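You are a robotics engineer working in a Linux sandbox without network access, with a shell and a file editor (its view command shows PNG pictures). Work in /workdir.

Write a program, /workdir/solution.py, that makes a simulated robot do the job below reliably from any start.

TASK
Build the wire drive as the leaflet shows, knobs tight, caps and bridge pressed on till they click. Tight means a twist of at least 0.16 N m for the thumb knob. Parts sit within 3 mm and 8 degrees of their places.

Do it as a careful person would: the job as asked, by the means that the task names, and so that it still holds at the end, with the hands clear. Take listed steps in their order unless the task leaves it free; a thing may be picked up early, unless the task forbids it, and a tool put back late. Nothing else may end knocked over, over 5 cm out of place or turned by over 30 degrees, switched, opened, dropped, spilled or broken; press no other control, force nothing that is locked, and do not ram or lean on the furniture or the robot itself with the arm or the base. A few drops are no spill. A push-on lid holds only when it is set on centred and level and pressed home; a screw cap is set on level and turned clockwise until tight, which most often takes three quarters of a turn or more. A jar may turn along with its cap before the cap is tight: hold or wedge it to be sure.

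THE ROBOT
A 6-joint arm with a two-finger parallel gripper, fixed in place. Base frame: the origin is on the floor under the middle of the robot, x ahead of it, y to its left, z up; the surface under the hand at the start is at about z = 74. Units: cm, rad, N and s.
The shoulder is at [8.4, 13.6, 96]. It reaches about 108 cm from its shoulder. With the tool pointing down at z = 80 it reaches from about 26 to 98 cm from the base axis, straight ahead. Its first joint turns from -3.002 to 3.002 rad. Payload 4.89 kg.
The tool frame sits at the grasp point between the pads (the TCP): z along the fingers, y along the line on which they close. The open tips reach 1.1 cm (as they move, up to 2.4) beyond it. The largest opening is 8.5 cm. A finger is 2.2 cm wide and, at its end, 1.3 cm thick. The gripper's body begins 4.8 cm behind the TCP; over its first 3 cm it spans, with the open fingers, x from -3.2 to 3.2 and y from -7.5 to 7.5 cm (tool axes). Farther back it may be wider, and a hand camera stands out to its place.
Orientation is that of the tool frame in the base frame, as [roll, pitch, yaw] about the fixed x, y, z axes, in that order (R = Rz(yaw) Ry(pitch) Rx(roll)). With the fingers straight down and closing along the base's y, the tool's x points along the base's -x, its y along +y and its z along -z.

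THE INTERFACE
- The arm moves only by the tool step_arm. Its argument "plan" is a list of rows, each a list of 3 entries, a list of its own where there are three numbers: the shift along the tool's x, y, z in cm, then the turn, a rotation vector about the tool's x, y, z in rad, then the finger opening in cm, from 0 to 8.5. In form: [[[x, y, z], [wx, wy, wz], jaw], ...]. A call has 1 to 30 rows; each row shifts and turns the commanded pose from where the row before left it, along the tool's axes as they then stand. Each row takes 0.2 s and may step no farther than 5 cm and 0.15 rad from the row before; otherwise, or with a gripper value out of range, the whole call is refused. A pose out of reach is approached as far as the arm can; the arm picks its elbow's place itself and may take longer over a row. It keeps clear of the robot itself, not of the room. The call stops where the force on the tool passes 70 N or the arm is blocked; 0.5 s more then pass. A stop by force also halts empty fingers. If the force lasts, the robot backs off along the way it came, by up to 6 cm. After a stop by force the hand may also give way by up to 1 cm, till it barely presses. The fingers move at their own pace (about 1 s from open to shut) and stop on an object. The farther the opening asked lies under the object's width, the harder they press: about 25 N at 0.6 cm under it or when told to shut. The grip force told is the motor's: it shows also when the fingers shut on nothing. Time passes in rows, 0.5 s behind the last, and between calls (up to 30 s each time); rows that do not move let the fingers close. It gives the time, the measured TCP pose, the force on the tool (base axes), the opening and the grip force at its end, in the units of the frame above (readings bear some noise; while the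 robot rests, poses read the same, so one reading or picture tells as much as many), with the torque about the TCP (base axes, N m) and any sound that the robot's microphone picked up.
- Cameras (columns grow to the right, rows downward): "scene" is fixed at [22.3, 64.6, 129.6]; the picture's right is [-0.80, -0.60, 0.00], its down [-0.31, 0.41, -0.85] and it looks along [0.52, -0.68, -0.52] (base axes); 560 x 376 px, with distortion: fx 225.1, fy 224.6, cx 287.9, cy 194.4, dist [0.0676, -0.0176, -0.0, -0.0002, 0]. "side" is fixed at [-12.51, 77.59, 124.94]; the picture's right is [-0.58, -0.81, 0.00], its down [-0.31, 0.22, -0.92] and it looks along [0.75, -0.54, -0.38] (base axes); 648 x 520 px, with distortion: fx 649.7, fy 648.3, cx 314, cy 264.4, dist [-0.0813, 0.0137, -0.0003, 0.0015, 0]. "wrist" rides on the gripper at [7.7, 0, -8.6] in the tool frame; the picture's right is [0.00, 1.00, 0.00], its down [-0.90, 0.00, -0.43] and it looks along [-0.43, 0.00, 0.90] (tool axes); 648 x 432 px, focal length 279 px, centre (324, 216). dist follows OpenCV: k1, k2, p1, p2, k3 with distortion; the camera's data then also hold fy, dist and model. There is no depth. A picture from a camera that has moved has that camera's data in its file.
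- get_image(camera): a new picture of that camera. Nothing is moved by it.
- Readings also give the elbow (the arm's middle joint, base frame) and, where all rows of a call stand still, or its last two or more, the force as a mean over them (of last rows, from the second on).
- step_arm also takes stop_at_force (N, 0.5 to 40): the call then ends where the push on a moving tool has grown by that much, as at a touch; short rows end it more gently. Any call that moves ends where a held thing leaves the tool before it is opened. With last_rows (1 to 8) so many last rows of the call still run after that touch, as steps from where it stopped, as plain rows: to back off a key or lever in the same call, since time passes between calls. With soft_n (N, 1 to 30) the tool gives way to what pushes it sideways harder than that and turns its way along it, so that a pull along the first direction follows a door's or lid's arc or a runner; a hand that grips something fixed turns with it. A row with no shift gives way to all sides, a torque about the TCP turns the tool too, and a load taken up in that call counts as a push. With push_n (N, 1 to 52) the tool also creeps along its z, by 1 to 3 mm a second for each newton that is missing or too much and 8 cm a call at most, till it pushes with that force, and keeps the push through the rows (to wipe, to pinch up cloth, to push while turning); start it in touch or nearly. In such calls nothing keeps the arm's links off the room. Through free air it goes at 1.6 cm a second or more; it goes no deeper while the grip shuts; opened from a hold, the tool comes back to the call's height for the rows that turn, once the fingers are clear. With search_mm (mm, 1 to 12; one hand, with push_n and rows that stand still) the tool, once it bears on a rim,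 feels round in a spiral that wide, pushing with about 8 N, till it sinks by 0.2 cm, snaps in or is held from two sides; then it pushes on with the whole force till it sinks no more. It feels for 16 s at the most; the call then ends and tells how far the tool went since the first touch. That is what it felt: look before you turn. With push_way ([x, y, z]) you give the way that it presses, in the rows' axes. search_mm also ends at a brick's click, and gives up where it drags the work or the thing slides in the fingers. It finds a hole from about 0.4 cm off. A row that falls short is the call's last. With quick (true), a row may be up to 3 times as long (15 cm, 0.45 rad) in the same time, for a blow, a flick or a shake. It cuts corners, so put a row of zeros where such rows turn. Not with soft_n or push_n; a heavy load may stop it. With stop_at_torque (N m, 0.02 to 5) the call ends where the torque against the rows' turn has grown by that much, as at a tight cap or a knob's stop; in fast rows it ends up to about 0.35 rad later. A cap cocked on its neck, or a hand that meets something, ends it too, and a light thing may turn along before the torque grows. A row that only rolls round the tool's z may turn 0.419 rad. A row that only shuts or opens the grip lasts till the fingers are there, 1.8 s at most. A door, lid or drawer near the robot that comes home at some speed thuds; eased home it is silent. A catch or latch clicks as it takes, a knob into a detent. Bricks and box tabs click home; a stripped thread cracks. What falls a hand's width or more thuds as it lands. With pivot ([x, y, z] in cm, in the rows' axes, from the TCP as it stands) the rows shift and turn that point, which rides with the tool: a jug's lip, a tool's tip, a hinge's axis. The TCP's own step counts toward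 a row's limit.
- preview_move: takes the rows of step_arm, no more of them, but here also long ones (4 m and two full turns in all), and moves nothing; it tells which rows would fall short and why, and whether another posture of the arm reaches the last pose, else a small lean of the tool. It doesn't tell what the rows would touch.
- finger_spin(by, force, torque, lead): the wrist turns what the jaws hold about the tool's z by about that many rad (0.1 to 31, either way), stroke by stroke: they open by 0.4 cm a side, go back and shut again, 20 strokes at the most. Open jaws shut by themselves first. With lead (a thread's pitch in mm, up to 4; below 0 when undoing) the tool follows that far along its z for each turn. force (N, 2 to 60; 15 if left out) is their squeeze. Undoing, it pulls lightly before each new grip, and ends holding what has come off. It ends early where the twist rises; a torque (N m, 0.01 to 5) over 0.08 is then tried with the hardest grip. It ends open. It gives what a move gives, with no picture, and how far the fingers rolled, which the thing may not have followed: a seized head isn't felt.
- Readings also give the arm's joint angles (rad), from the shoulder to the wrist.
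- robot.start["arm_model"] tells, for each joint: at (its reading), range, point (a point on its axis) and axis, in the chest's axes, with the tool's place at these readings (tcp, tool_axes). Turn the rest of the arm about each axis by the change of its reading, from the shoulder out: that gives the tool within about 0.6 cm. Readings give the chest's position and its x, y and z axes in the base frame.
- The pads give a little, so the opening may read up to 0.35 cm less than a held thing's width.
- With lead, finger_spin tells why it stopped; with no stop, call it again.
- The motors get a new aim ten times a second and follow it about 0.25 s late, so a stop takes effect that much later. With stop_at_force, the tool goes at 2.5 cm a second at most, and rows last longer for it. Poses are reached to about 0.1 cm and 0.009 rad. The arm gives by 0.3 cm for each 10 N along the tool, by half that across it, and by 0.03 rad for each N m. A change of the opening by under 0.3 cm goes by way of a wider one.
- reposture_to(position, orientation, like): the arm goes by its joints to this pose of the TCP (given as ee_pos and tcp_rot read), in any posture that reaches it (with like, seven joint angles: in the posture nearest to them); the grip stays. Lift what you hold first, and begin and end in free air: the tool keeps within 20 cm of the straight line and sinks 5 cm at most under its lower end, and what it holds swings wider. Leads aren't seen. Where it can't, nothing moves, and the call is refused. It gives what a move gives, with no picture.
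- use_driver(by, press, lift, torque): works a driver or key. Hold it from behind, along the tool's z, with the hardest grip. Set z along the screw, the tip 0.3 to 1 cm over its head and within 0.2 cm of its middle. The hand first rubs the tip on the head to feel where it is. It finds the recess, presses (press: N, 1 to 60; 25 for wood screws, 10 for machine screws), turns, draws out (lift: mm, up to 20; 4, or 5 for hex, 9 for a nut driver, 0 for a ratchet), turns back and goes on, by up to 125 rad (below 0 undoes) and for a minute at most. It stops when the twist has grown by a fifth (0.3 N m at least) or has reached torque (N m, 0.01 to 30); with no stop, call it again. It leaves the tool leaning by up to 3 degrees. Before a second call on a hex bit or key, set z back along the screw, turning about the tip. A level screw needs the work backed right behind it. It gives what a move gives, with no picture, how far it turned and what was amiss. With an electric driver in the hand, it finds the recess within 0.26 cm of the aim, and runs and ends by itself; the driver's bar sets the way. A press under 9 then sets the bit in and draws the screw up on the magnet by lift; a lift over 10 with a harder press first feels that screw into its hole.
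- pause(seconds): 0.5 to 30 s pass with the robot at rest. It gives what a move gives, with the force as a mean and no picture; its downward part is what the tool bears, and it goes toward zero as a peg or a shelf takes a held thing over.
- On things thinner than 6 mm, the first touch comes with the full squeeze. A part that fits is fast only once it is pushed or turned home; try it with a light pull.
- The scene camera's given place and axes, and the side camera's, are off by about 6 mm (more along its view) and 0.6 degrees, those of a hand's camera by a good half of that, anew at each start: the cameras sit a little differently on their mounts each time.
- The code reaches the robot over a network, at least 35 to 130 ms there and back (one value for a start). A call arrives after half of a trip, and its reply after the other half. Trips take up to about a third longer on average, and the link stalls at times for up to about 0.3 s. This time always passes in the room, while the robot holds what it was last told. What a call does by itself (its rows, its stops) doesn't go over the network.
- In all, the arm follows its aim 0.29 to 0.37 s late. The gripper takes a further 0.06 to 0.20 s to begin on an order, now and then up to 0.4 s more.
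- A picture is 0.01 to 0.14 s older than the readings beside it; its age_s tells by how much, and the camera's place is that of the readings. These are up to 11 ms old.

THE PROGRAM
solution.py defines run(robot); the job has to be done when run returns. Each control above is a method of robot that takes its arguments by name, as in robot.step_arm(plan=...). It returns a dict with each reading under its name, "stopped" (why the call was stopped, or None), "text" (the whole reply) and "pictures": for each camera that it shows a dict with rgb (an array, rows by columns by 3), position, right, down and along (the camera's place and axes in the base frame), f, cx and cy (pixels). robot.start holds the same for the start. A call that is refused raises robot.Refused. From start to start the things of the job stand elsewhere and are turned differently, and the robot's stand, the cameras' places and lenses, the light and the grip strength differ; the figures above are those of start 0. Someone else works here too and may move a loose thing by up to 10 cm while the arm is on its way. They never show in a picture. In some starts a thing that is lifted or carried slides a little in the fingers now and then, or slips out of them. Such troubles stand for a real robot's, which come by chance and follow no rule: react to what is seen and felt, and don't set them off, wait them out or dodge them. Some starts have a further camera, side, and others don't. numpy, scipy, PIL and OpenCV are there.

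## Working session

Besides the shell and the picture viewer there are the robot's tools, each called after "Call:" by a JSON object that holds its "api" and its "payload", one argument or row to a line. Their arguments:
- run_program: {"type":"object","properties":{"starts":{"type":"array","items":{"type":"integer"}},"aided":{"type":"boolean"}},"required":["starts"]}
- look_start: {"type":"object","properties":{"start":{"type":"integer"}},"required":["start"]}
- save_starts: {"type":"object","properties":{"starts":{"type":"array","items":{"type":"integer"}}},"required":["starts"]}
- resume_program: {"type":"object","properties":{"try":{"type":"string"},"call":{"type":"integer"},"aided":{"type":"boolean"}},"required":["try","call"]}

Start 0 reads:
time: 0.0
ee_pos: [55.9, 4.69, 109.66]
tcp_rot: [-3.142, 0.002, -3.141]
ft_force: [0.1, 0.1, -0.9]
wrist_torque: [-0.03, 0.01, 0.0]
width: 8.53
grip_force: 0.1
joint angles: [-0.176, -0.016, 0.0, 1.705, 1.691, 1.571, -0.176]
elbow: [5.36, 0.67, 138.89]
chest position: [0.01, 0.01, 95.98]
chest axes: [[1.0, 0.0, 0.0], [0.0, 1.0, 0.0], [0.0, 0.0, 1.0]]
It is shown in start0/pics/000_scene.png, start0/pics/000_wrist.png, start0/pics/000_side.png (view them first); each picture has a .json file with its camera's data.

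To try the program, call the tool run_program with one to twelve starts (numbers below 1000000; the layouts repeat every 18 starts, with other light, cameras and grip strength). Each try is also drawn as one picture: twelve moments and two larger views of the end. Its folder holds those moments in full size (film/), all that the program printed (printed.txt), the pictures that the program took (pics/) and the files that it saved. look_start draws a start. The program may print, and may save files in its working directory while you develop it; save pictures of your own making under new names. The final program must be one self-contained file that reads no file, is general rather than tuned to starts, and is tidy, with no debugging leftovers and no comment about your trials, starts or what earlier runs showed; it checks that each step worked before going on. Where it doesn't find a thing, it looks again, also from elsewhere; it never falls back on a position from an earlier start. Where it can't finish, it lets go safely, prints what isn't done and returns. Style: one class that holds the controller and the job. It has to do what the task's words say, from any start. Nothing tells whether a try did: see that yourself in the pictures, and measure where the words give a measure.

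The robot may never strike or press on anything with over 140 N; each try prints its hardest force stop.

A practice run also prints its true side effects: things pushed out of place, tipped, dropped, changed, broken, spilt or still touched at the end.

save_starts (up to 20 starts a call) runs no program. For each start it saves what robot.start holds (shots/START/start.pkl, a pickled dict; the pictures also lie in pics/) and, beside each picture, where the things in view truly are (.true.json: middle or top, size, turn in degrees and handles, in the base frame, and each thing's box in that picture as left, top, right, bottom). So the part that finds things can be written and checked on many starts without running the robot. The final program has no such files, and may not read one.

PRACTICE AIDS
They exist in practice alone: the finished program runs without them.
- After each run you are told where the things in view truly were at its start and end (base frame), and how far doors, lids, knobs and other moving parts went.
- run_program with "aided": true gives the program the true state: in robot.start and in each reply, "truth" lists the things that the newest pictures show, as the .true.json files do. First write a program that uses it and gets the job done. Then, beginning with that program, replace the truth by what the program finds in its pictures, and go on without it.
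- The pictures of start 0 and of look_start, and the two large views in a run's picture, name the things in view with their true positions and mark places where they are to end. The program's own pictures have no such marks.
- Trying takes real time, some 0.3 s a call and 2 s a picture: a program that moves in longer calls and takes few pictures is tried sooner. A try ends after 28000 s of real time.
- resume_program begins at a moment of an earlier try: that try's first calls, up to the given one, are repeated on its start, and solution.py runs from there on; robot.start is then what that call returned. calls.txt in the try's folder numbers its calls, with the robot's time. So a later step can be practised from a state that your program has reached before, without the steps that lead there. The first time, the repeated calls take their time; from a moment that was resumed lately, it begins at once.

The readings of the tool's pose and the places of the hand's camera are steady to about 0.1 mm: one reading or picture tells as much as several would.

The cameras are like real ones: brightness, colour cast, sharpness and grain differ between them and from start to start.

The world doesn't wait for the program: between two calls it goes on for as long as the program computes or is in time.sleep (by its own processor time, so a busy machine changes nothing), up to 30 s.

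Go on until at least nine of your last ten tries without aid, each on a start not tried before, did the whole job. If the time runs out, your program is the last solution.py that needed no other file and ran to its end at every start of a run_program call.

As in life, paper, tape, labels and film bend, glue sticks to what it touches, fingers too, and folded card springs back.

```bash
cd /workdir; ls -laR . | head -50; cat start0/pics/*.json; nproc; free -g; python3 -V
```

```text
.:
total 16
drwxr-xr-x  4 agent agent 4096 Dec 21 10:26 .
drwxr-xr-x 22 root  root  4096 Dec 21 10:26 ..
drwxr-xr-x  2 agent agent 4096 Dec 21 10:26 pics
drwxr-xr-x  3 agent agent 4096 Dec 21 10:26 start0

./pics:
total 8
drwxr-xr-x 2 agent agent 4096 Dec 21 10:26 .
drwxr-xr-x 4 agent agent 4096 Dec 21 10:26 ..

./start0:
total 12
drwxr-xr-x 3 agent agent 4096 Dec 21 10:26 .
drwxr-xr-x 4 agent agent 4096 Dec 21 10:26 ..
drwxr-xr-x 2 agent agent 4096 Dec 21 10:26 pics

./start0/pics:
total 1052
drwxr-xr-x 2 agent agent   4096 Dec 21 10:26 .
drwxr-xr-x 3 agent agent   4096 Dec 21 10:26 ..
-rw-r--r-- 1 agent agent    269 Jan  1  1970 000_scene.json
-rw-r--r-- 1 agent agent 273892 Jan  1  1970 000_scene.png
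-rw-r--r-- 1 agent agent    274 Jan  1  1970 000_side.json
-rw-r--r-- 1 agent agent 429501 Jan  1  1970 000_side.png
-rw-r--r-- 1 agent agent    192 Jan  1  1970 000_wrist.json
-rw-r--r-- 1 agent agent 351719 Jan  1  1970 000_wrist.png
{"position": [22.3, 64.6, 129.6], "right": [-0.797, -0.604, 0.0], "down": [-0.3133, 0.4135, -0.8549], "along": [0.5164, -0.6814, -0.5188], "f": 225.1, "cx": 287.9, "cy": 194.4, "fy": 224.6, "dist": [0.0676, -0.0176, -0.0, -0.0002, 0], "model": "radial", "age_s": 0.026}{"position": [-12.51, 77.59, 124.94], "right": [-0.5829, -0.8126, 0.0], "down": [-0.3126, 0.2242, -0.9231], "along": [0.75, -0.538, -0.3847], "f": 649.7, "cx": 314.0, "cy": 264.4, "fy": 648.3, "dist": [-0.0813, 0.0137, -0.0003, 0.0015, 0], "model": "radial", "age_s": 0.038}{"position": [48.2, 4.67, 118.18], "right": [0.001, 1.0, -0.0005], "down": [0.9022, -0.0007, 0.4314], "along": [0.4314, -0.0009, -0.9022], "f": 278.7, "cx": 324.0, "cy": 216.0, "age_s": 0.028}2
               total        used        free      shared  buff/cache   available
Mem:               3           0           3           0           0           3
Swap:              0           0           0
Python 3.13.15
```

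View /workdir/start0/pics/000_scene.png

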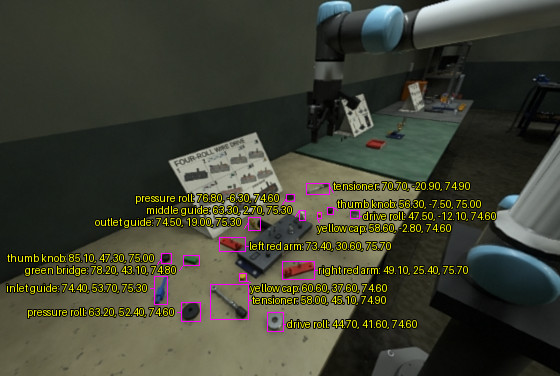

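View /workdir/start0/pics/000_wrist.png

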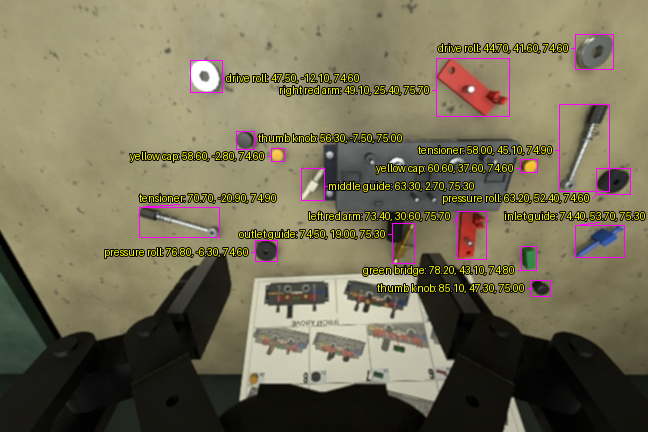

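View /workdir/start0/pics/000_side.png

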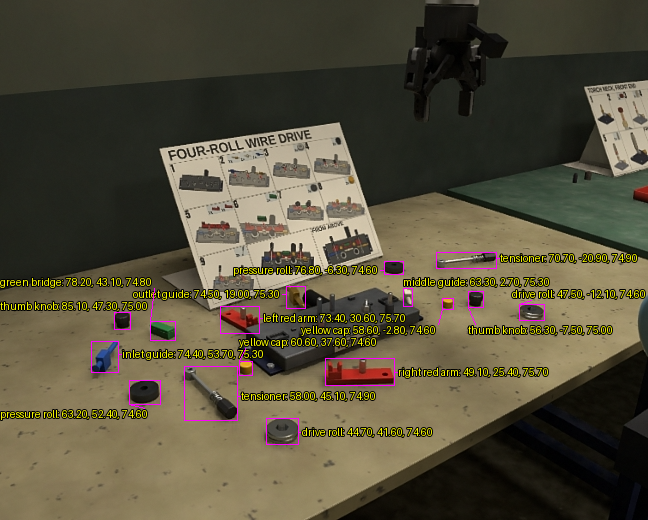

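Call:
{"api": "save_starts", "payload": {
  "starts": [0,1,2,3,4,5,6,7,8,9,10,11,12,13,14,15,16,17]
}}

```text
shots/0: start.pkl, pics/000_scene.true.json, pics/000_wrist.true.json, pics/000_side.true.json
shots/1: start.pkl, pics/000_scene.true.json, pics/000_wrist.true.json, pics/000_side.true.json
shots/2: start.pkl, pics/000_scene.true.json, pics/000_wrist.true.json, pics/000_side.true.json
shots/3: start.pkl, pics/000_scene.true.json, pics/000_wrist.true.json, pics/000_side.true.json
shots/4: start.pkl, pics/000_scene.true.json, pics/000_wrist.true.json, pics/000_side.true.json
shots/5: start.pkl, pics/000_scene.true.json, pics/000_wrist.true.json, pics/000_side.true.json
shots/6: start.pkl, pics/000_scene.true.json, pics/000_wrist.true.json, pics/000_side.true.json
shots/7: start.pkl, pics/000_scene.true.json, pics/000_wrist.true.json, pics/000_side.true.json
shots/8: start.pkl, pics/000_scene.true.json, pics/000_wrist.true.json, pics/000_side.true.json
shots/9: start.pkl, pics/000_scene.true.json, pics/000_wrist.true.json, pics/000_side.true.json
shots/10: start.pkl, pics/000_scene.true.json, pics/000_wrist.true.json, pics/000_side.true.json
shots/11: start.pkl, pics/000_scene.true.json, pics/000_wrist.true.json, pics/000_side.true.json
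shots/12: start.pkl, pics/000_scene.true.json, pics/000_wrist.true.json, pics/000_side.true.json
shots/13: start.pkl, pics/000_scene.true.json, pics/000_wrist.true.json, pics/000_side.true.json
shots/14: start.pkl, pics/000_scene.true.json, pics/000_wrist.true.json, pics/000_side.true.json
shots/15: start.pkl, pics/000_scene.true.json, pics/000_wrist.true.json, pics/000_side.true.json
shots/16: start.pkl, pics/000_scene.true.json, pics/000_wrist.true.json, pics/000_side.true.json
shots/17: start.pkl, pics/000_scene.true.json, pics/000_wrist.true.json, pics/000_side.true.json
```

```bash
cd /workdir; ls shots/0 shots/0/pics; cat shots/0/pics/000_wrist.true.json; echo; python3 -c "
import pickle
d=pickle.load(open('shots/0/start.pkl','rb'))
for k,v in d.items():
    if k=='pictures':
        for c,p in v.items(): print(c,{a:(b if a!='rgb' else b.shape) for a,b in p.items()})
    else: print(k,v)
"; pip list 2>/dev/null
```

```text
shots/0:
pics
start.pkl

shots/0/pics:
000_scene.json
000_scene.png
000_scene.true.json
000_side.json
000_side.png
000_side.true.json
000_wrist.json
000_wrist.png
000_wrist.true.json
{"time_s": 0.0, "things": [{"name": "inlet guide", "centre": [74.4, 53.7, 75.3], "size": [8.2, 1.2, 2.6], "yaw": -41.0, "tilt": 0, "foot_top_z": [74.0, 76.6], "box": [575, 225, 624, 257]}, {"name": "middle guide", "centre": [63.3, 2.7, 75.3], "size": [6.4, 1.2, 2.6], "yaw": -35.0, "tilt": 0, "foot_top_z": [74.0, 76.6], "box": [301, 168, 324, 200]}, {"name": "outlet guide", "centre": [74.5, 19.0, 75.3], "size": [8.2, 1.2, 2.6], "yaw": 164.0, "tilt": 0, "foot_top_z": [74.0, 76.6], "box": [392, 223, 414, 263]}, {"name": "drive roll", "centre": [44.7, 41.6, 74.6], "size": [3.9, 4.0, 1.2], "yaw": -28.0, "tilt": 0, "foot_top_z": [74.0, 75.2], "box": [575, 34, 613, 69]},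 {"name": "left red arm", "centre": [73.4, 30.6, 75.7], "size": [9.6, 2.8, 3.4], "yaw": 8.0, "tilt": 0, "foot_top_z": [74.0, 77.4], "box": [457, 211, 486, 259]}, {"name": "pressure roll", "centre": [63.2, 52.4, 74.6], "size": [4.0, 3.8, 1.2], "yaw": -133.0, "tilt": 0, "foot_top_z": [74.0, 75.2], "box": [596, 168, 630, 194]}, {"name": "tensioner", "centre": [58.0, 45.1, 74.9], "size": [1.8, 13.2, 1.8], "yaw": 90.0, "tilt": 0, "foot_top_z": [74.0, 75.8], "box": [559, 104, 609, 191]}, {"name": "drive roll", "centre": [47.5, -12.1, 74.6], "size": [3.9, 4.0, 1.2], "yaw": 169.0, "tilt": 0, "foot_top_z": [74.0, 75.2], "box": [190, 60, 222, 92]}, {"name": "right red arm", "centre": [49.1, 25.4, 75.7], "size": [9.6, 2.8, 3.4], "yaw": 57.0, "tilt": 0, "foot_top_z": [74.0, 77.4], "box": [436, 58, 509, 116]}, {"name": "pressure roll", "centre": [76.8, -6.3, 74.6], "size": [4.0, 3.8, 1.2], "yaw": 83.0, "tilt": 0, "foot_top_z": [74.0, 75.2], "box": [255, 240, 277, 261]}, {"name": "tensioner", "centre": [70.7, -20.9, 74.9], "size": [1.8, 13.2, 1.8], "yaw": 161.0, "tilt": 0, "foot_top_z": [74.0, 75.8], "box": [139, 207, 219, 237]}, {"name": "thumb knob", "centre": [85.1, 47.3, 75.0], "size": [2.5, 2.5, 2.1], "yaw": -97.0, "tilt": 0, "foot_top_z": [74.0, 76.1], "box": [531, 280, 550, 296]}, {"name": "yellow cap", "centre": [60.6, 37.6, 74.6], "size": [1.9, 1.9, 1.3], "yaw": -60.0, "tilt": 0, "foot_top_z": [74.0, 75.3], "box": [520, 159, 537, 172]}, {"name": "thumb knob", "centre": [56.3, -7.5, 75.0], "size": [2.5, 2.5, 2.1], "yaw": 23.0, "tilt": 0, "foot_top_z": [74.0, 76.1], "box": [236, 131, 254, 149]}, {"name": "yellow cap", "centre": [58.6, -2.8, 74.6], "size": [1.9, 1.9, 1.3], "yaw": -95.0, "tilt": 0, "foot_top_z": [74.0, 75.3], "box": [271, 148, 284, 161]}, {"name": "green bridge",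 "centre": [78.2, 43.1, 74.8], "size": [4.2, 1.6, 1.7], "yaw": -159.0, "tilt": 0, "foot_top_z": [74.0, 75.7], "box": [521, 246, 536, 270]}]}
stopped None
text time: 0.0
ee_pos: [55.9, 4.69, 109.66]
tcp_rot: [-3.142, 0.002, -3.141]
ft_force: [0.1, 0.1, -0.9]
wrist_torque: [-0.03, 0.01, 0.0]
width: 8.53
grip_force: 0.1
joint angles: [-0.176, -0.016, 0.0, 1.705, 1.691, 1.571, -0.176]
elbow: [5.36, 0.67, 138.89]
chest position: [0.01, 0.01, 95.98]
chest axes: [[1.0, 0.0, 0.0], [0.0, 1.0, 0.0], [0.0, 0.0, 1.0]]
time 0.0
ee_pos [55.9, 4.69, 109.66]
tcp_rot [-3.142, 0.002, -3.141]
ft_force [0.1, 0.1, -0.9]
wrist_torque [-0.03, 0.01, 0.0]
width 8.53
grip_force 0.1
joint angles [-0.176, -0.016, 0.0, 1.705, 1.691, 1.571, -0.176]
elbow [5.36, 0.67, 138.89]
chest position [0.01, 0.01, 95.98]
chest axes [[1.0, 0.0, 0.0], [0.0, 1.0, 0.0], [0.0, 0.0, 1.0]]
scene {'position': array([ 22.3,  64.6, 129.6]), 'right': array([-0.797, -0.604,  0.   ]), 'down': array([-0.3133,  0.4135, -0.8549]), 'along': array([ 0.5164, -0.6814, -0.5188]), 'f': 225.1, 'cx': 287.9, 'cy': 194.4, 'fy': 224.6, 'dist': array([ 0.0676, -0.0176, -0.    , -0.0002,  0.    ]), 'model': 'radial', 'age_s': 0.026, 'rgb': (376, 560, 3)}
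wrist {'position': array([ 48.2 ,   4.67, 118.18]), 'right': array([ 1.e-03,  1.e+00, -5.e-04]), 'down': array([ 9.022e-01, -7.000e-04,  4.314e-01]), 'along': array([ 4.314e-01, -9.000e-04, -9.022e-01]), 'f': 278.7, 'cx': 324.0, 'cy': 216.0, 'age_s': 0.028, 'rgb': (432, 648, 3)}
side {'position': array([-12.51,  77.59, 124.94]), 'right': array([-0.5829, -0.8126,  0.    ]), 'down': array([-0.3126,  0.2242, -0.9231]), 'along': array([ 0.75  , -0.538 , -0.3847]), 'f': 649.7, 'cx': 314.0, 'cy': 264.4, 'fy': 648.3, 'dist': array([-0.0813,  0.0137, -0.0003,  0.0015,  0.    ]), 'model': 'radial', 'age_s': 0.038, 'rgb': (520, 648, 3)}
arm_model {'at': [-0.17715, -0.01606, 0.0, 1.70536, 1.69053, 1.5708, -0.17698], 'range': [[-2.96706, 2.96706], [-1.65806, 1.95477], [0.0, 0.0], [0.03491, 2.86234], [-1.15192, 4.76475], [-2.96706, 2.96706], [-3.05433, 3.05433]], 'point': [[6.0, 0.0, 0.0], [8.43, 13.58, 0.0], [8.43, 13.58, 0.0], [5.45, 0.81, 42.49], [43.77, -6.05, 37.86], [46.01, 6.45, 37.86], [55.86, 4.69, 27.87]], 'axis': [[0.0, 0.0, 1.0], [0.1762, 0.9844, 0.0], [0.0, 0.0, 0.0], [0.1762, 0.9844, 0.0], [-0.1762, -0.9844, 0.0], [-0.9844, 0.1762, -0.0012], [0.0012, -0.0002, -1.0]], 'slides': [False, False, False, False, False, False, False], 'tcp': [55.88, 4.69, 13.66], 'tool_axes': [[-1.0, 0.0001, -0.0012], [0.0001, 1.0, -0.0002], [0.0012, -0.0002, -1.0]]}
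```

```bash
cd /workdir; python3 -c "
import cv2, scipy, numpy, PIL
print(cv2.__version__, scipy.__version__, numpy.__version__, PIL.__version__)
import importlib
for m in ['matplotlib','torch','sklearn','skimage','numba','mujoco']:
    try: importlib.import_module(m); print(m,'yes')
    except Exception as e: print(m,'no')
"; which gcc g++ cc; python3 - <<'E'
import cv2, numpy as np
ims=[cv2.imread(f'/workdir/shots/{i}/pics/000_wrist.png') for i in range(18)]
print([i.shape for i in ims])
for k in range(2):
    rows=[np.hstack([cv2.resize(im,(648,432)) for im in ims[k*9+r*3:k*9+r*3+3]]) for r in range(3)]
    cv2.imwrite(f'/workdir/m{k}.png',np.vstack(rows))
E
```

```text
4.12.0 1.16.1 2.3.5 12.3.0
matplotlib no
torch no
sklearn no
skimage no
numba no
mujoco yes
[(432, 648, 3), (432, 648, 3), (432, 648, 3), (432, 648, 3), (432, 648, 3), (432, 648, 3), (432, 648, 3), (432, 648, 3), (432, 648, 3), (432, 648, 3), (432, 648, 3), (432, 648, 3), (432, 648, 3), (432, 648, 3), (432, 648, 3), (432, 648, 3), (432, 648, 3), (432, 648, 3)]which: no gcc in (/usr/local/sbin:/usr/local/bin:/usr/sbin:/usr/bin:/sbin:/bin)
which: no g++ in (/usr/local/sbin:/usr/local/bin:/usr/sbin:/usr/bin:/sbin:/bin)
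which: no cc in (/usr/local/sbin:/usr/local/bin:/usr/sbin:/usr/bin:/sbin:/bin)
```

View /workdir/m0.png

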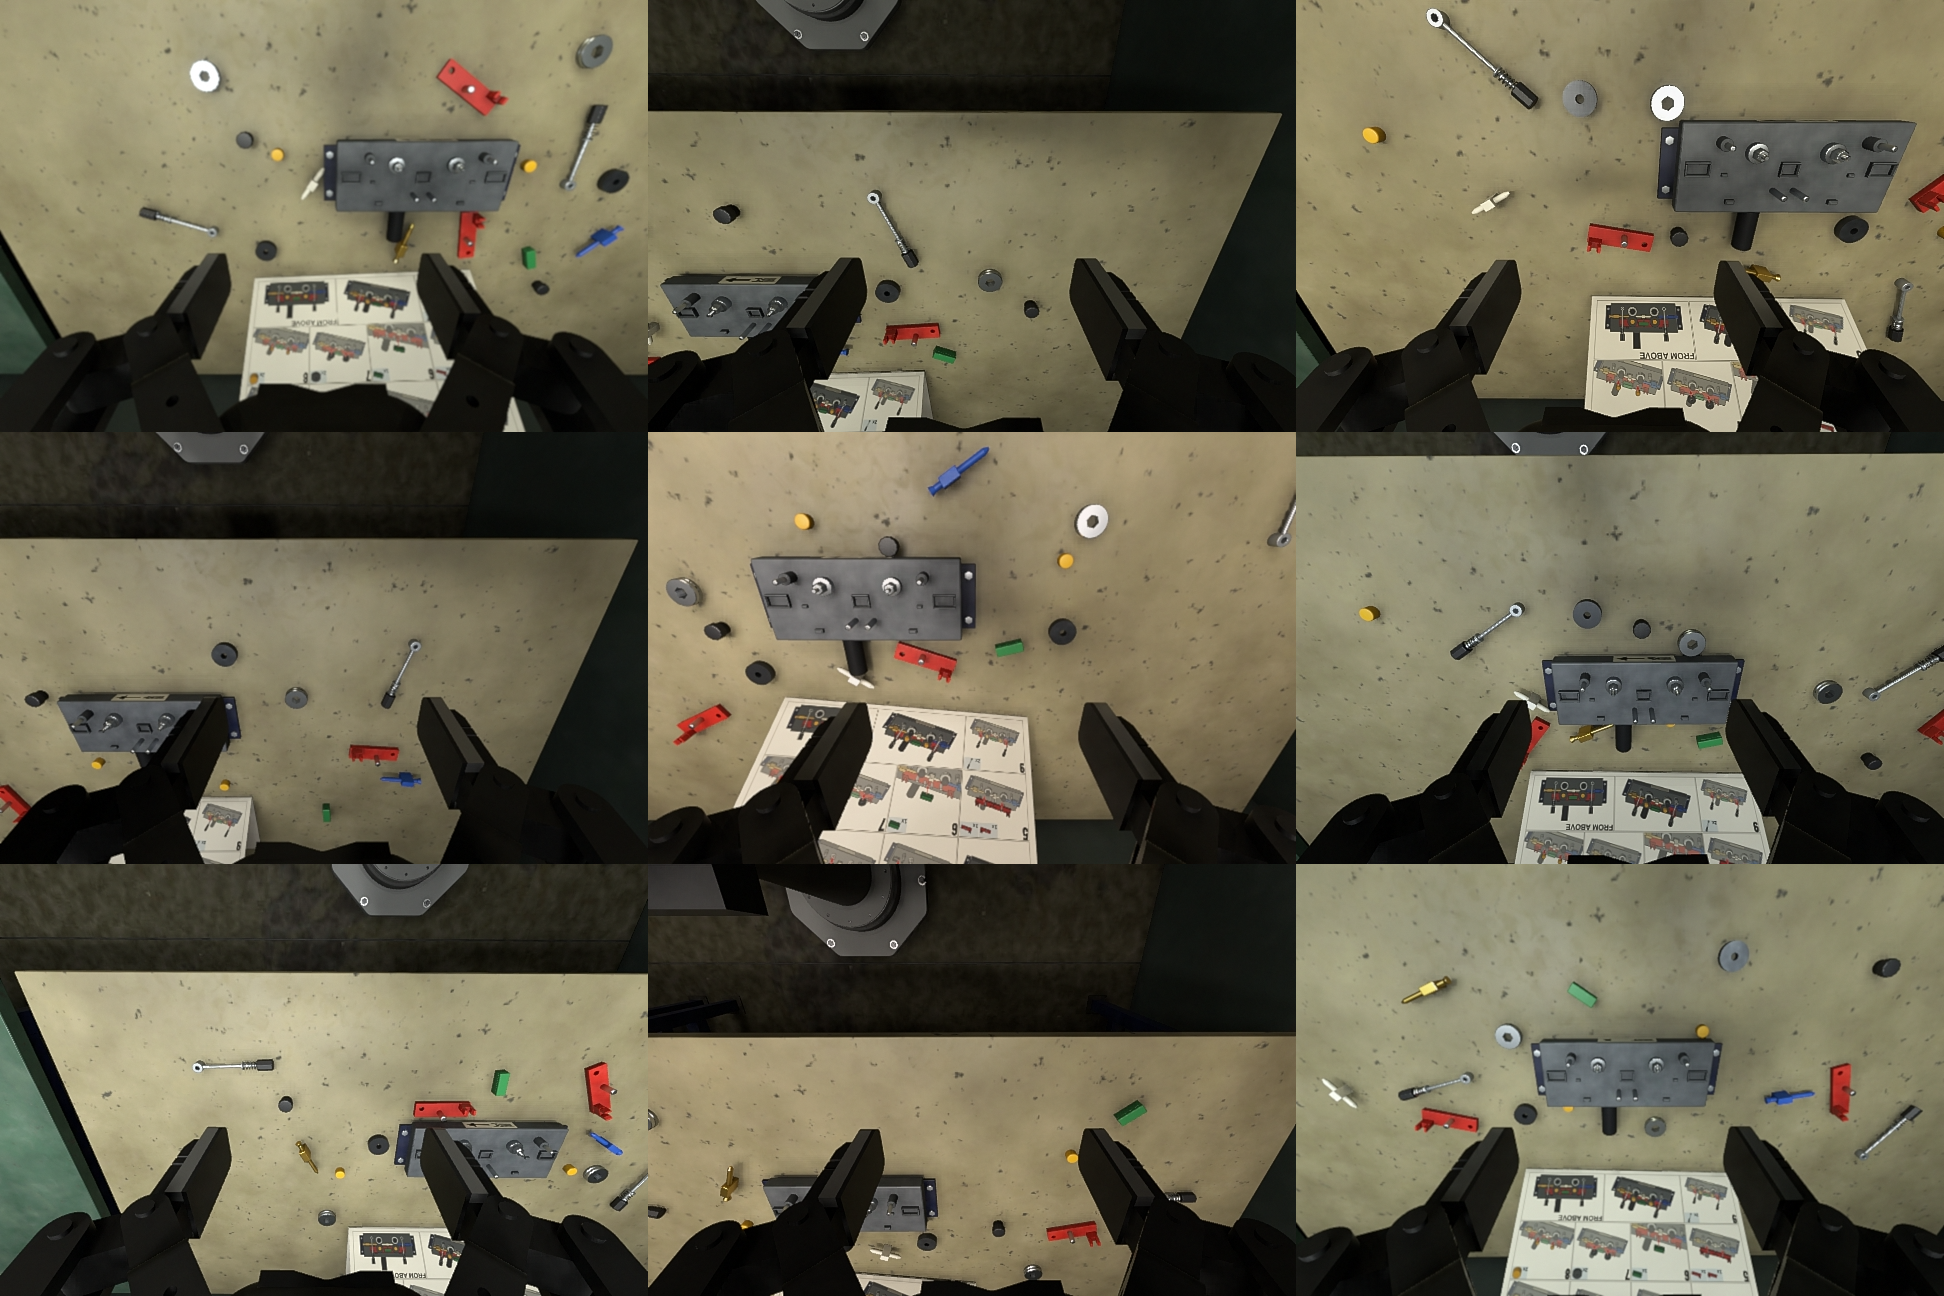

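View /workdir/m1.png

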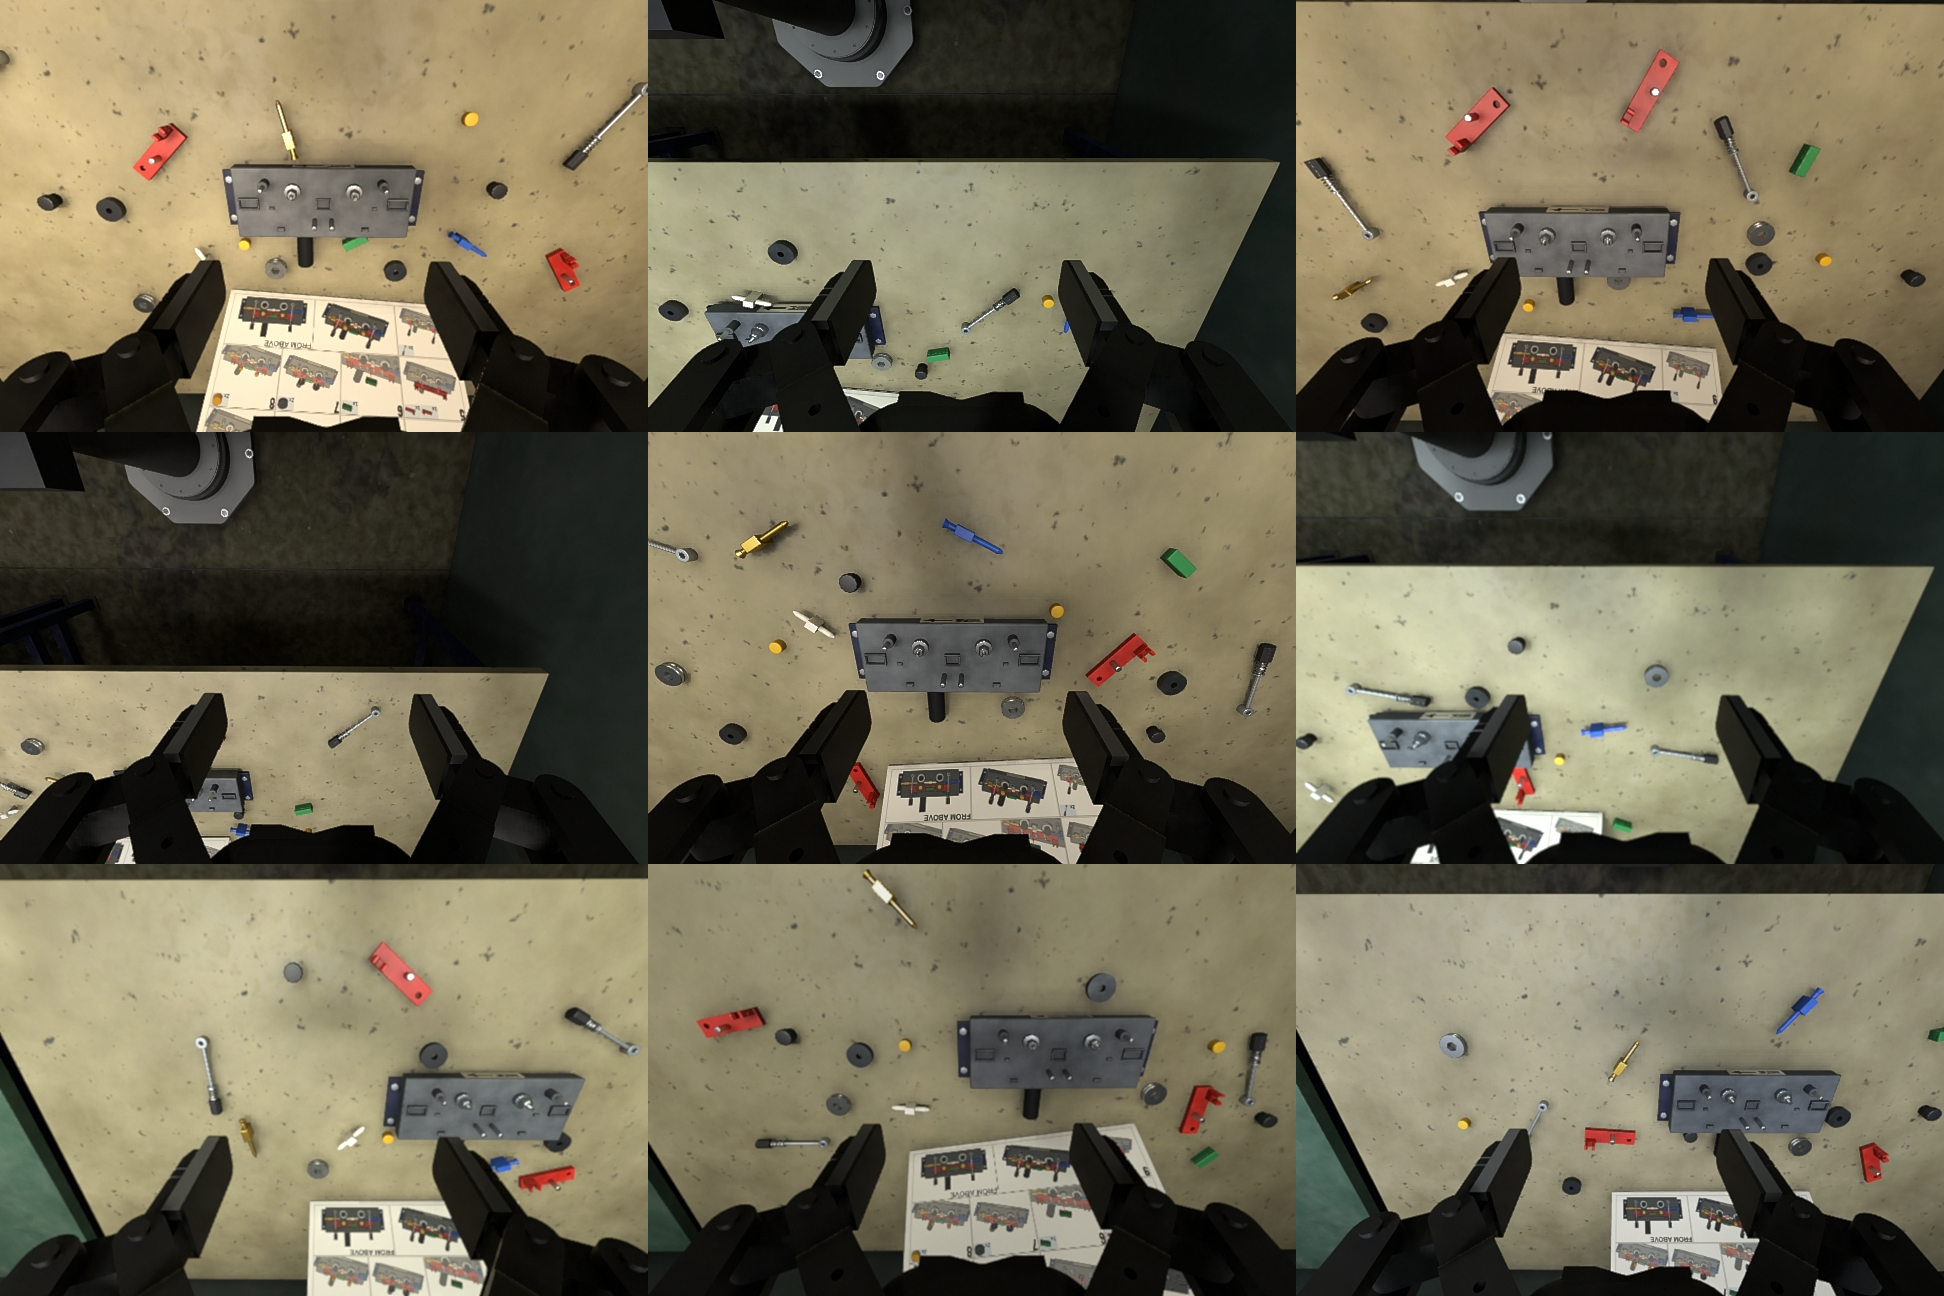

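```bash
cd /workdir; python3 - <<'E'
import json,pickle,numpy as np
for i in range(18):
    d=pickle.load(open(f'shots/{i}/start.pkl','rb'))
    T={}
    for c in ['scene','wrist','side']:
        try: t=json.load(open(f'shots/{i}/pics/000_{c}.true.json'))
        except: continue
        for th in t['things']:
            T[(th['name'],tuple(th['centre']))]=th
    P=np.array([k[1] for k in T])
    print(i,len(T),d['ee_pos'],d['tcp_rot'],'x',P[:,0].min(),P[:,0].max(),'y',P[:,1].min(),P[:,1].max(),'r',np.hypot(P[:,0],P[:,1]).min().round(1),np.hypot(P[:,0],P[:,1]).max().round(1),'z',set(v['foot_top_z'][0] for v in T.values()),'tilt',set(v['tilt'] for v in T.values()), d['chest position'], d['pictures']['wrist']['f'], list(d['pictures']))
    D=np.linalg.norm(P[:,None,:2]-P[None,:,:2],axis=2)+np.eye(len(P))*99
    print('    min dist',D.min().round(1), set(k[0] for k in T)-{'inlet guide','middle guide','outlet guide','drive roll','left red arm','right red arm','pressure roll','tensioner','thumb knob','yellow cap','green bridge'}, d['joint angles'], d['pictures']['scene']['position'])
E
```

```text
0 16 [55.9, 4.69, 109.66] [-3.142, 0.002, -3.141] x 44.7 85.1 y -20.9 53.7 r 49.0 97.4 z {74.0} tilt {0} [0.01, 0.01, 95.98] 278.7 ['scene', 'wrist', 'side']
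    min dist 5.2 set() [-0.176, -0.016, 0.0, 1.705, 1.691, 1.571, -0.176] [ 22.3  64.6 129.6]
1 15 [39.88, 45.24, 103.44] [-3.142, 0.0, 3.142] x 49.9 83.0 y -43.8 55.7 r 50.9 89.2 z {74.0} tilt {0} [0.0, 0.0, 96.0] 278.7 ['scene', 'wrist', 'side']
    min dist 5.3 set() [0.689, 0.168, 0.0, 1.669, 1.836, 1.571, 0.689] [  5.1  -49.59 145.49]
2 16 [64.67, -0.69, 101.85] [3.142, 0.0, -3.141] x 47.9 92.0 y -31.5 64.9 r 57.2 103.1 z {74.0} tilt {0} [-0.0, -0.01, 96.02] 278.7 ['scene', 'wrist', 'side']
    min dist 8.5 set() [-0.243, 0.227, 0.0, 1.637, 1.866, 1.571, -0.243] [ 22.23  64.61 129.53]
3 16 [45.79, 36.17, 106.39] [3.142, 0.0, -3.142] x 58.5 98.3 y -50.7 52.0 r 61.9 105.0 z {74.0} tilt {0} [0.01, 0.02, 95.98] 278.7 ['scene', 'wrist', 'side']
    min dist 8.6 set() [0.485, 0.086, 0.0, 1.684, 1.77, 1.571, 0.485] [ 22.4  -64.76 145.54]
4 16 [53.66, 25.02, 106.16] [-3.142, 0.0, 3.141] x 41.5 79.3 y -32.8 65.5 r 47.1 82.5 z {74.0} tilt {0} [0.01, -0.01, 96.0] 278.7 ['scene', 'wrist', 'side']
    min dist 5.5 set() [0.232, 0.087, 0.0, 1.688, 1.777, 1.571, 0.232] [ 22.22 -64.58 145.55]
5 15 [44.77, 21.83, 103.47] [3.141, 0.0, 3.141] x 49.4 78.0 y -13.5 77.3 r 51.2 103.1 z {74.0} tilt {0} [-0.01, 0.01, 96.0] 278.7 ['scene', 'wrist', 'side']
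    min dist 7.9 set() [0.208, -0.126, 0.0, 1.967, 1.841, 1.571, 0.208] [ 40.24 -64.63 145.52]
6 16 [40.48, -24.43, 108.6] [-3.142, 0.0, 3.142] x 50.4 87.0 y -39.5 52.2 r 53.6 90.2 z {74.0} tilt {0} [-0.01, -0.01, 95.99] 278.7 ['scene', 'wrist', 'side']
    min dist 5.7 set() [-0.939, -0.209, 0.0, 1.902, 1.693, 1.571, -0.939] [  5.49 -64.77 129.68]
7 16 [27.36, 37.41, 103.26] [-3.142, -0.002, 3.141] x 43.1 84.4 y -27.8 73.1 r 46.6 99.9 z {74.0} tilt {0} [-0.0, -0.0, 96.04] 278.7 ['scene', 'wrist', 'side']
    min dist 7.1 set() [0.735, -0.161, 0.0, 2.002, 1.84, 1.571, 0.735] [ 40.12  64.78 145.37]
8 16 [55.13, 8.75, 109.47] [3.142, 0.0, -3.142] x 49.3 90.8 y -38.6 59.3 r 54.6 99.6 z {74.0} tilt {0} [0.0, -0.02, 96.0] 278.7 ['scene', 'wrist', 'side']
    min dist 7.1 set() [-0.096, -0.019, 0.0, 1.714, 1.695, 1.571, -0.096] [ 40.28  49.74 129.46]
9 16 [57.46, 15.16, 107.53] [3.142, 0.0, -3.141] x 51.7 89.0 y -31.1 58.5 r 57.0 99.6 z {74.0} tilt {0} [0.02, -0.0, 95.98] 278.7 ['scene', 'wrist', 'side']
    min dist 7.3 set() [0.033, 0.079, 0.0, 1.663, 1.742, 1.571, 0.033] [ 22.31  64.66 129.55]
10 16 [28.97, 42.22, 102.98] [-3.141, 0.0, 3.141] x 45.5 88.5 y -38.3 59.4 r 47.0 100.7 z {74.0} tilt {0} [-0.01, 0.0, 96.0] 278.7 ['scene', 'wrist', 'side']
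    min dist 4.5 set() [0.791, -0.033, 0.0, 1.897, 1.864, 1.571, 0.791] [ 40.01 -49.59 129.48]
11 16 [52.01, 20.87, 104.03] [-3.141, 0.0, -3.141] x 45.5 85.3 y -25.0 71.0 r 49.0 102.6 z {74.0} tilt {0} [-0.01, 0.01, 95.99] 278.7 ['scene', 'wrist', 'side']
    min dist 5.9 set() [0.157, 0.021, 0.0, 1.815, 1.836, 1.571, 0.157] [ 22.33 -49.65 129.57]
12 16 [27.2, 47.3, 110.12] [3.142, 0.0, -3.141] x 58.6 94.4 y -29.8 57.1 r 65.0 110.3 z {74.0} tilt {0} [-0.01, 0.03, 96.0] 278.7 ['scene', 'wrist', 'side']
    min dist 6.8 set() [0.888, 0.024, 0.0, 1.653, 1.677, 1.571, 0.888] [ 40.14  64.73 145.4 ]
13 16 [50.23, 27.74, 104.47] [-3.141, 0.0, 3.142] x 45.3 90.8 y -20.8 73.4 r 45.4 99.2 z {74.0} tilt {0} [0.02, 0.0, 96.01] 278.7 ['scene', 'wrist', 'side']
    min dist 8.1 set() [0.3, 0.059, 0.0, 1.763, 1.822, 1.571, 0.3] [ 22.1  -49.57 129.52]
14 16 [32.5, 45.21, 105.92] [-3.141, -0.002, 3.142] x 42.9 87.7 y -34.5 57.6 r 48.8 98.9 z {74.0} tilt {0} [0.01, -0.01, 96.0] 278.7 ['scene', 'wrist', 'side']
    min dist 9.9 set() [0.782, 0.056, 0.0, 1.728, 1.782, 1.571, 0.782] [ 40.14  49.83 145.35]
15 16 [56.05, -0.3, 106.77] [-3.141, 0.0, -3.141] x 51.4 88.3 y -19.0 73.0 r 51.6 103.9 z {74.0} tilt {0} [0.0, 0.01, 96.0] 278.7 ['scene', 'wrist', 'side']
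    min dist 6.6 set() [-0.278, -0.005, 0.0, 1.77, 1.765, 1.571, -0.276] [ 40.29  49.77 129.45]
16 16 [49.81, 12.08, 107.73] [-3.141, 0.0, 3.142] x 36.8 78.8 y -25.0 69.3 r 36.8 97.1 z {74.0} tilt {0} [-0.0, 0.0, 95.98] 278.7 ['scene', 'wrist', 'side']
    min dist 7.7 set() [-0.03, -0.124, 0.0, 1.854, 1.73, 1.571, -0.03] [  5.17 -64.48 129.7 ]
17 16 [55.6, -7.14, 109.11] [3.142, 0.0, 3.142] x 56.4 93.0 y -36.6 71.9 r 59.7 103.6 z {74.0} tilt {0} [0.01, -0.01, 95.99] 278.7 ['scene', 'wrist', 'side']
    min dist 8.5 set() [-0.414, -0.014, 0.0, 1.717, 1.703, 1.571, -0.414] [ 40.37  64.83 145.48]
```

```bash
mkdir -p /workdir/dev && cd /workdir && cat > dev/base0.py <<'E'
import numpy as np, cv2, pickle, os, sys, time
from scipy.spatial.transform import Rotation as Rot

DOWN = np.diag([-1.0, 1.0, -1.0])
def Rz(a): return Rot.from_rotvec([0,0,a]).as_matrix()
def Ry(a): return Rot.from_rotvec([0,a,0]).as_matrix()
def Rx(a): return Rot.from_rotvec([a,0,0]).as_matrix()

class B:
    def __init__(s, robot):
        s.r = robot; s.take(robot.start); s.jaw = 8.5; s.n = 0; s.log=[]
    def take(s, d):
        s.d = d
        if 'ee_pos' in d:
            s.p = np.array(d['ee_pos'], float); s.R = Rot.from_euler('xyz', d['tcp_rot']).as_matrix()
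        return d
    def rows(s, p, R, jaw, step=4.5, ang=0.14):
        w = Rot.from_matrix(s.R.T @ R).as_rotvec(); d = np.array(p, float) - s.p
        n = int(max(1, np.ceil(np.linalg.norm(d)/step), np.ceil(np.linalg.norm(w)/ang)))
        out = []
        for i in range(n):
            Ri = s.R @ Rot.from_rotvec(w*i/n).as_matrix()
            out.append([(Ri.T @ d/n).tolist(), (w/n).tolist(), jaw])
        return out
    def go(s, p, R=None, jaw=None, step=4.5, **k):
        if R is None: R = s.R
        if jaw is not None: s.jaw = jaw
        rows = s.rows(p, R, s.jaw, step)
        for i in range(0, len(rows), 30):
            s.take(s.r.step_arm(plan=rows[i:i+30], **k))
        print('go', np.round(p,2), '->', s.p, 'err', np.round(s.p-p,2), np.round(Rot.from_matrix(s.R @ R.T).as_rotvec(),4), s.d['stopped'], 't', s.d['time'], s.d['ft_force'], list(s.d['pictures']))
        return s.d
    def snap(s, cam='wrist', tag=''):
        d = s.r.get_image(camera=cam)
        pic = d['pictures'][cam]
        s.log.append(dict(tag=tag, cam=cam, pic=pic, p=s.p.copy(), R=s.R.copy(), d={k:v for k,v in d.items() if k!='pictures'}))
        return pic
    def save(s, name='log.pkl'):
        pickle.dump(s.log, open(name,'wb'))
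    def look(s, target, dist, R, px=(324,150)):
        """TCP position that shows target at pixel px from dist."""
        ray = np.array([-0.4308,0,0.9025]) + np.array([0,1,0])*(px[0]-324)/278.7 + np.array([-0.9025,0,-0.4308])*(px[1]-216)/278.7
        ray /= np.linalg.norm(ray)
        return np.array(target,float) - R @ (np.array([7.7,0,-8.6]) + ray*dist)
E
cat dev/base0.py > solution.py; cat >> solution.py <<'E'
def run(robot):
    b = B(robot)
    print(os.getcwd(), os.listdir('.'), [m for m in dir(robot) if not m.startswith('_')])
    R = Ry(-0.85) @ DOWN
    b.go([62,12,105], R)
    print(b.d['text'])
    b.snap(tag='all')
    print(b.log[-1]['d'])
    for h in (24,15,6):
        for y in ((-2,12,26) if h!=15 else (26,12,-2)):
            t = [82+h*0.45, y, 74+h*0.89]
            b.go(b.look(t, 21, R), R)
            b.snap(tag=f'{h}_{y}')
    b.save()
E
```

```text
(no output)
```

Call:
{"api": "run_program", "payload": {
  "starts": [0],
  "aided": true
}}

```text
start 0: the program ran to its end; ended at 17 s after 20 calls; force stops 0; side effects: none; picture: runs/002_start0/film.png
truly, at the start (base frame, cm): inlet guide middle [74.4, 53.7, 75.3], turned -41.0 degrees; middle guide middle [63.3, 2.7, 75.3], turned -35.0 degrees; outlet guide middle [74.5, 19.0, 75.3], turned 164.0 degrees; drive roll middle [44.7, 41.6, 74.6], turned -28.0 degrees; left red arm middle [73.4, 30.6, 75.7], turned 8.0 degrees; pressure roll middle [63.2, 52.4, 74.6], turned -133.0 degrees; tensioner middle [58.0, 45.1, 74.9], turned 90.0 degrees; drive roll middle [47.5, -12.1, 74.6], turned 169.0 degrees; right red arm middle [49.1, 25.4, 75.7], turned 57.0 degrees; pressure roll middle [76.8, -6.3, 74.6], turned 83.0 degrees; tensioner middle [70.7,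 -20.9, 74.9], turned 161.0 degrees; thumb knob middle [85.1, 47.3, 75.0], turned -97.0 degrees; yellow cap middle [60.6, 37.6, 74.6], turned -60.0 degrees; thumb knob middle [56.3, -7.5, 75.0], turned 23.0 degrees; yellow cap middle [58.6, -2.8, 74.6], turned -95.0 degrees; green bridge middle [78.2, 43.1, 74.8], turned -159.0 degrees
truly, at the end (base frame, cm): inlet guide middle [74.4, 53.7, 75.3], turned -41.0 degrees; middle guide middle [63.3, 2.7, 75.3], turned -35.0 degrees; outlet guide middle [74.5, 19.0, 75.3], turned 164.0 degrees; drive roll middle [44.7, 41.6, 74.6], turned -28.0 degrees; left red arm middle [73.4, 30.6, 75.7], turned 8.0 degrees; pressure roll middle [63.2, 52.4, 74.6], turned -133.0 degrees; tensioner middle [58.0, 45.1, 74.9], turned 90.0 degrees; drive roll middle [47.5, -12.1, 74.6], turned 169.0 degrees; right red arm middle [49.1, 25.4, 75.7], turned 57.0 degrees; pressure roll middle [76.8, -6.3, 74.6], turned 83.0 degrees; tensioner middle [70.7, -20.9, 74.9], turned 161.0 degrees; thumb knob middle [85.1, 47.3, 75.0], turned -97.0 degrees; yellow cap middle [60.6, 37.6, 74.6], turned -60.0 degrees; thumb knob middle [56.3, -7.5, 75.0], turned 23.0 degrees; yellow cap middle [58.6, -2.8, 74.6], turned -95.0 degrees; green bridge middle [78.2, 43.1, 74.8], turned -159.0 degrees
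: [74.0, 75.2]}, {'name': 'tensioner', 'centre': [58.0, 45.1, 74.9], 'size': [1.8, 13.2, 1.8], 'yaw': 90.0, 'tilt': 0, 'foot_top_z': [74.0, 75.8]}, {'name': 'drive roll', 'centre': [47.5, -12.1, 74.6], 'size': [3.9, 4.0, 1.2], 'yaw': 169.0, 'tilt': 0, 'foot_top_z': [74.0, 75.2]}, {'name': 'right red arm', 'centre': [49.1, 25.4, 75.7], 'size': [9.6, 2.8, 3.4], 'yaw': 57.0, 'tilt': 0, 'foot_top_z': [74.0, 77.4]}, {'name': 'pressure roll', 'centre': [76.8, -6.3, 74.6], 'size': [4.0, 3.8, 1.2], 'yaw': 83.0, 'tilt': 0, 'foot_top_z': [74.0, 75.2]}, {'name': 'tensioner', 'centre': [70.7, -20.9, 74.9], 'size': [1.8, 13.2, 1.8], 'yaw': 161.0, 'tilt': 0, 'foot_top_z': [74.0, 75.8]}, {'name': 'thumb knob', 'centre': [85.1, 47.3, 75.0], 'size': [2.5, 2.5, 2.1], 'yaw': -97.0, 'tilt': 0, 'foot_top_z': [74.0, 76.1]}, {'name': 'yellow cap', 'centre': [60.6, 37.6, 74.6], 'size': [1.9, 1.9, 1.3], 'yaw': -60.0, 'tilt': 0, 'foot_top_z': [74.0, 75.3]}, {'name': 'thumb knob', 'centre': [56.3, -7.5, 75.0], 'size': [2.5, 2.5, 2.1], 'yaw': 23.0, 'tilt': 0, 'foot_top_z': [74.0, 76.1]}, {'name': 'yellow cap', 'centre': [58.6, -2.8, 74.6], 'size': [1.9, 1.9, 1.3], 'yaw': -95.0, 'tilt': 0, 'foot_top_z': [74.0, 75.3]}, {'name': 'green bridge', 'centre': [78.2, 43.1, 74.8], 'size': [4.2, 1.6, 1.7], 'yaw': -159.0, 'tilt': 0, 'foot_top_z': [74.0, 75.7]}]}
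go [ 85.99  -2.   105.68] -> [ 85.93  -2.11 105.67] err [-0.06 -0.11 -0.01] [-0.0024  0.002  -0.0021] None t 4.5 [0.3, 0.0, 0.5] []
go [ 85.99  12.   105.68] -> [ 86.04  12.13 105.84] err [0.05 0.13 0.16] [ 0.0024 -0.009   0.0043] None t 6.1 [0.0, 0.8, 0.7] []
go [ 85.99  26.   105.68] -> [ 85.91  25.92 105.63] err [-0.08 -0.08 -0.05] [-0.0024  0.002  -0.0063] None t 7.8 [0.2, -0.3, -0.1] []
go [81.94 26.   97.67] -> [82.   25.9  97.61] err [ 0.06 -0.1  -0.06] [-0.001  -0.002   0.0044] None t 9.0 [1.1, 0.2, 0.0] []
go [81.94 12.   97.67] -> [81.98 12.29 97.59] err [ 0.04  0.29 -0.08] [0.0004 0.     0.006 ] None t 10.7 [-0.5, 0.8, 0.3] []
go [81.94 -2.   97.67] -> [81.64 -2.05 97.72] err [-0.3  -0.05  0.05] [0.005  0.002  0.0001] None t 12.3 [-0.8, 0.3, -0.7] []
go [77.89 -2.   89.66] -> [77.92 -2.19 89.73] err [ 0.03 -0.19  0.07] [-0.0043 -0.003  -0.0014] None t 13.6 [0.0, 0.3, -0.1] []
go [77.89 12.   89.66] -> [78.13 12.03 89.39] err [ 0.24  0.03 -0.27] [ 0.0024  0.004  -0.0029] None t 15.2 [-0.1, -0.9, -0.6] []
go [77.89 26.   89.66] -> [77.9  26.08 89.91] err [0.01 0.08 0.25] [ 0.0024  0.004  -0.0029] None t 16.9 [0.6, -0.4, 0.4] []
```

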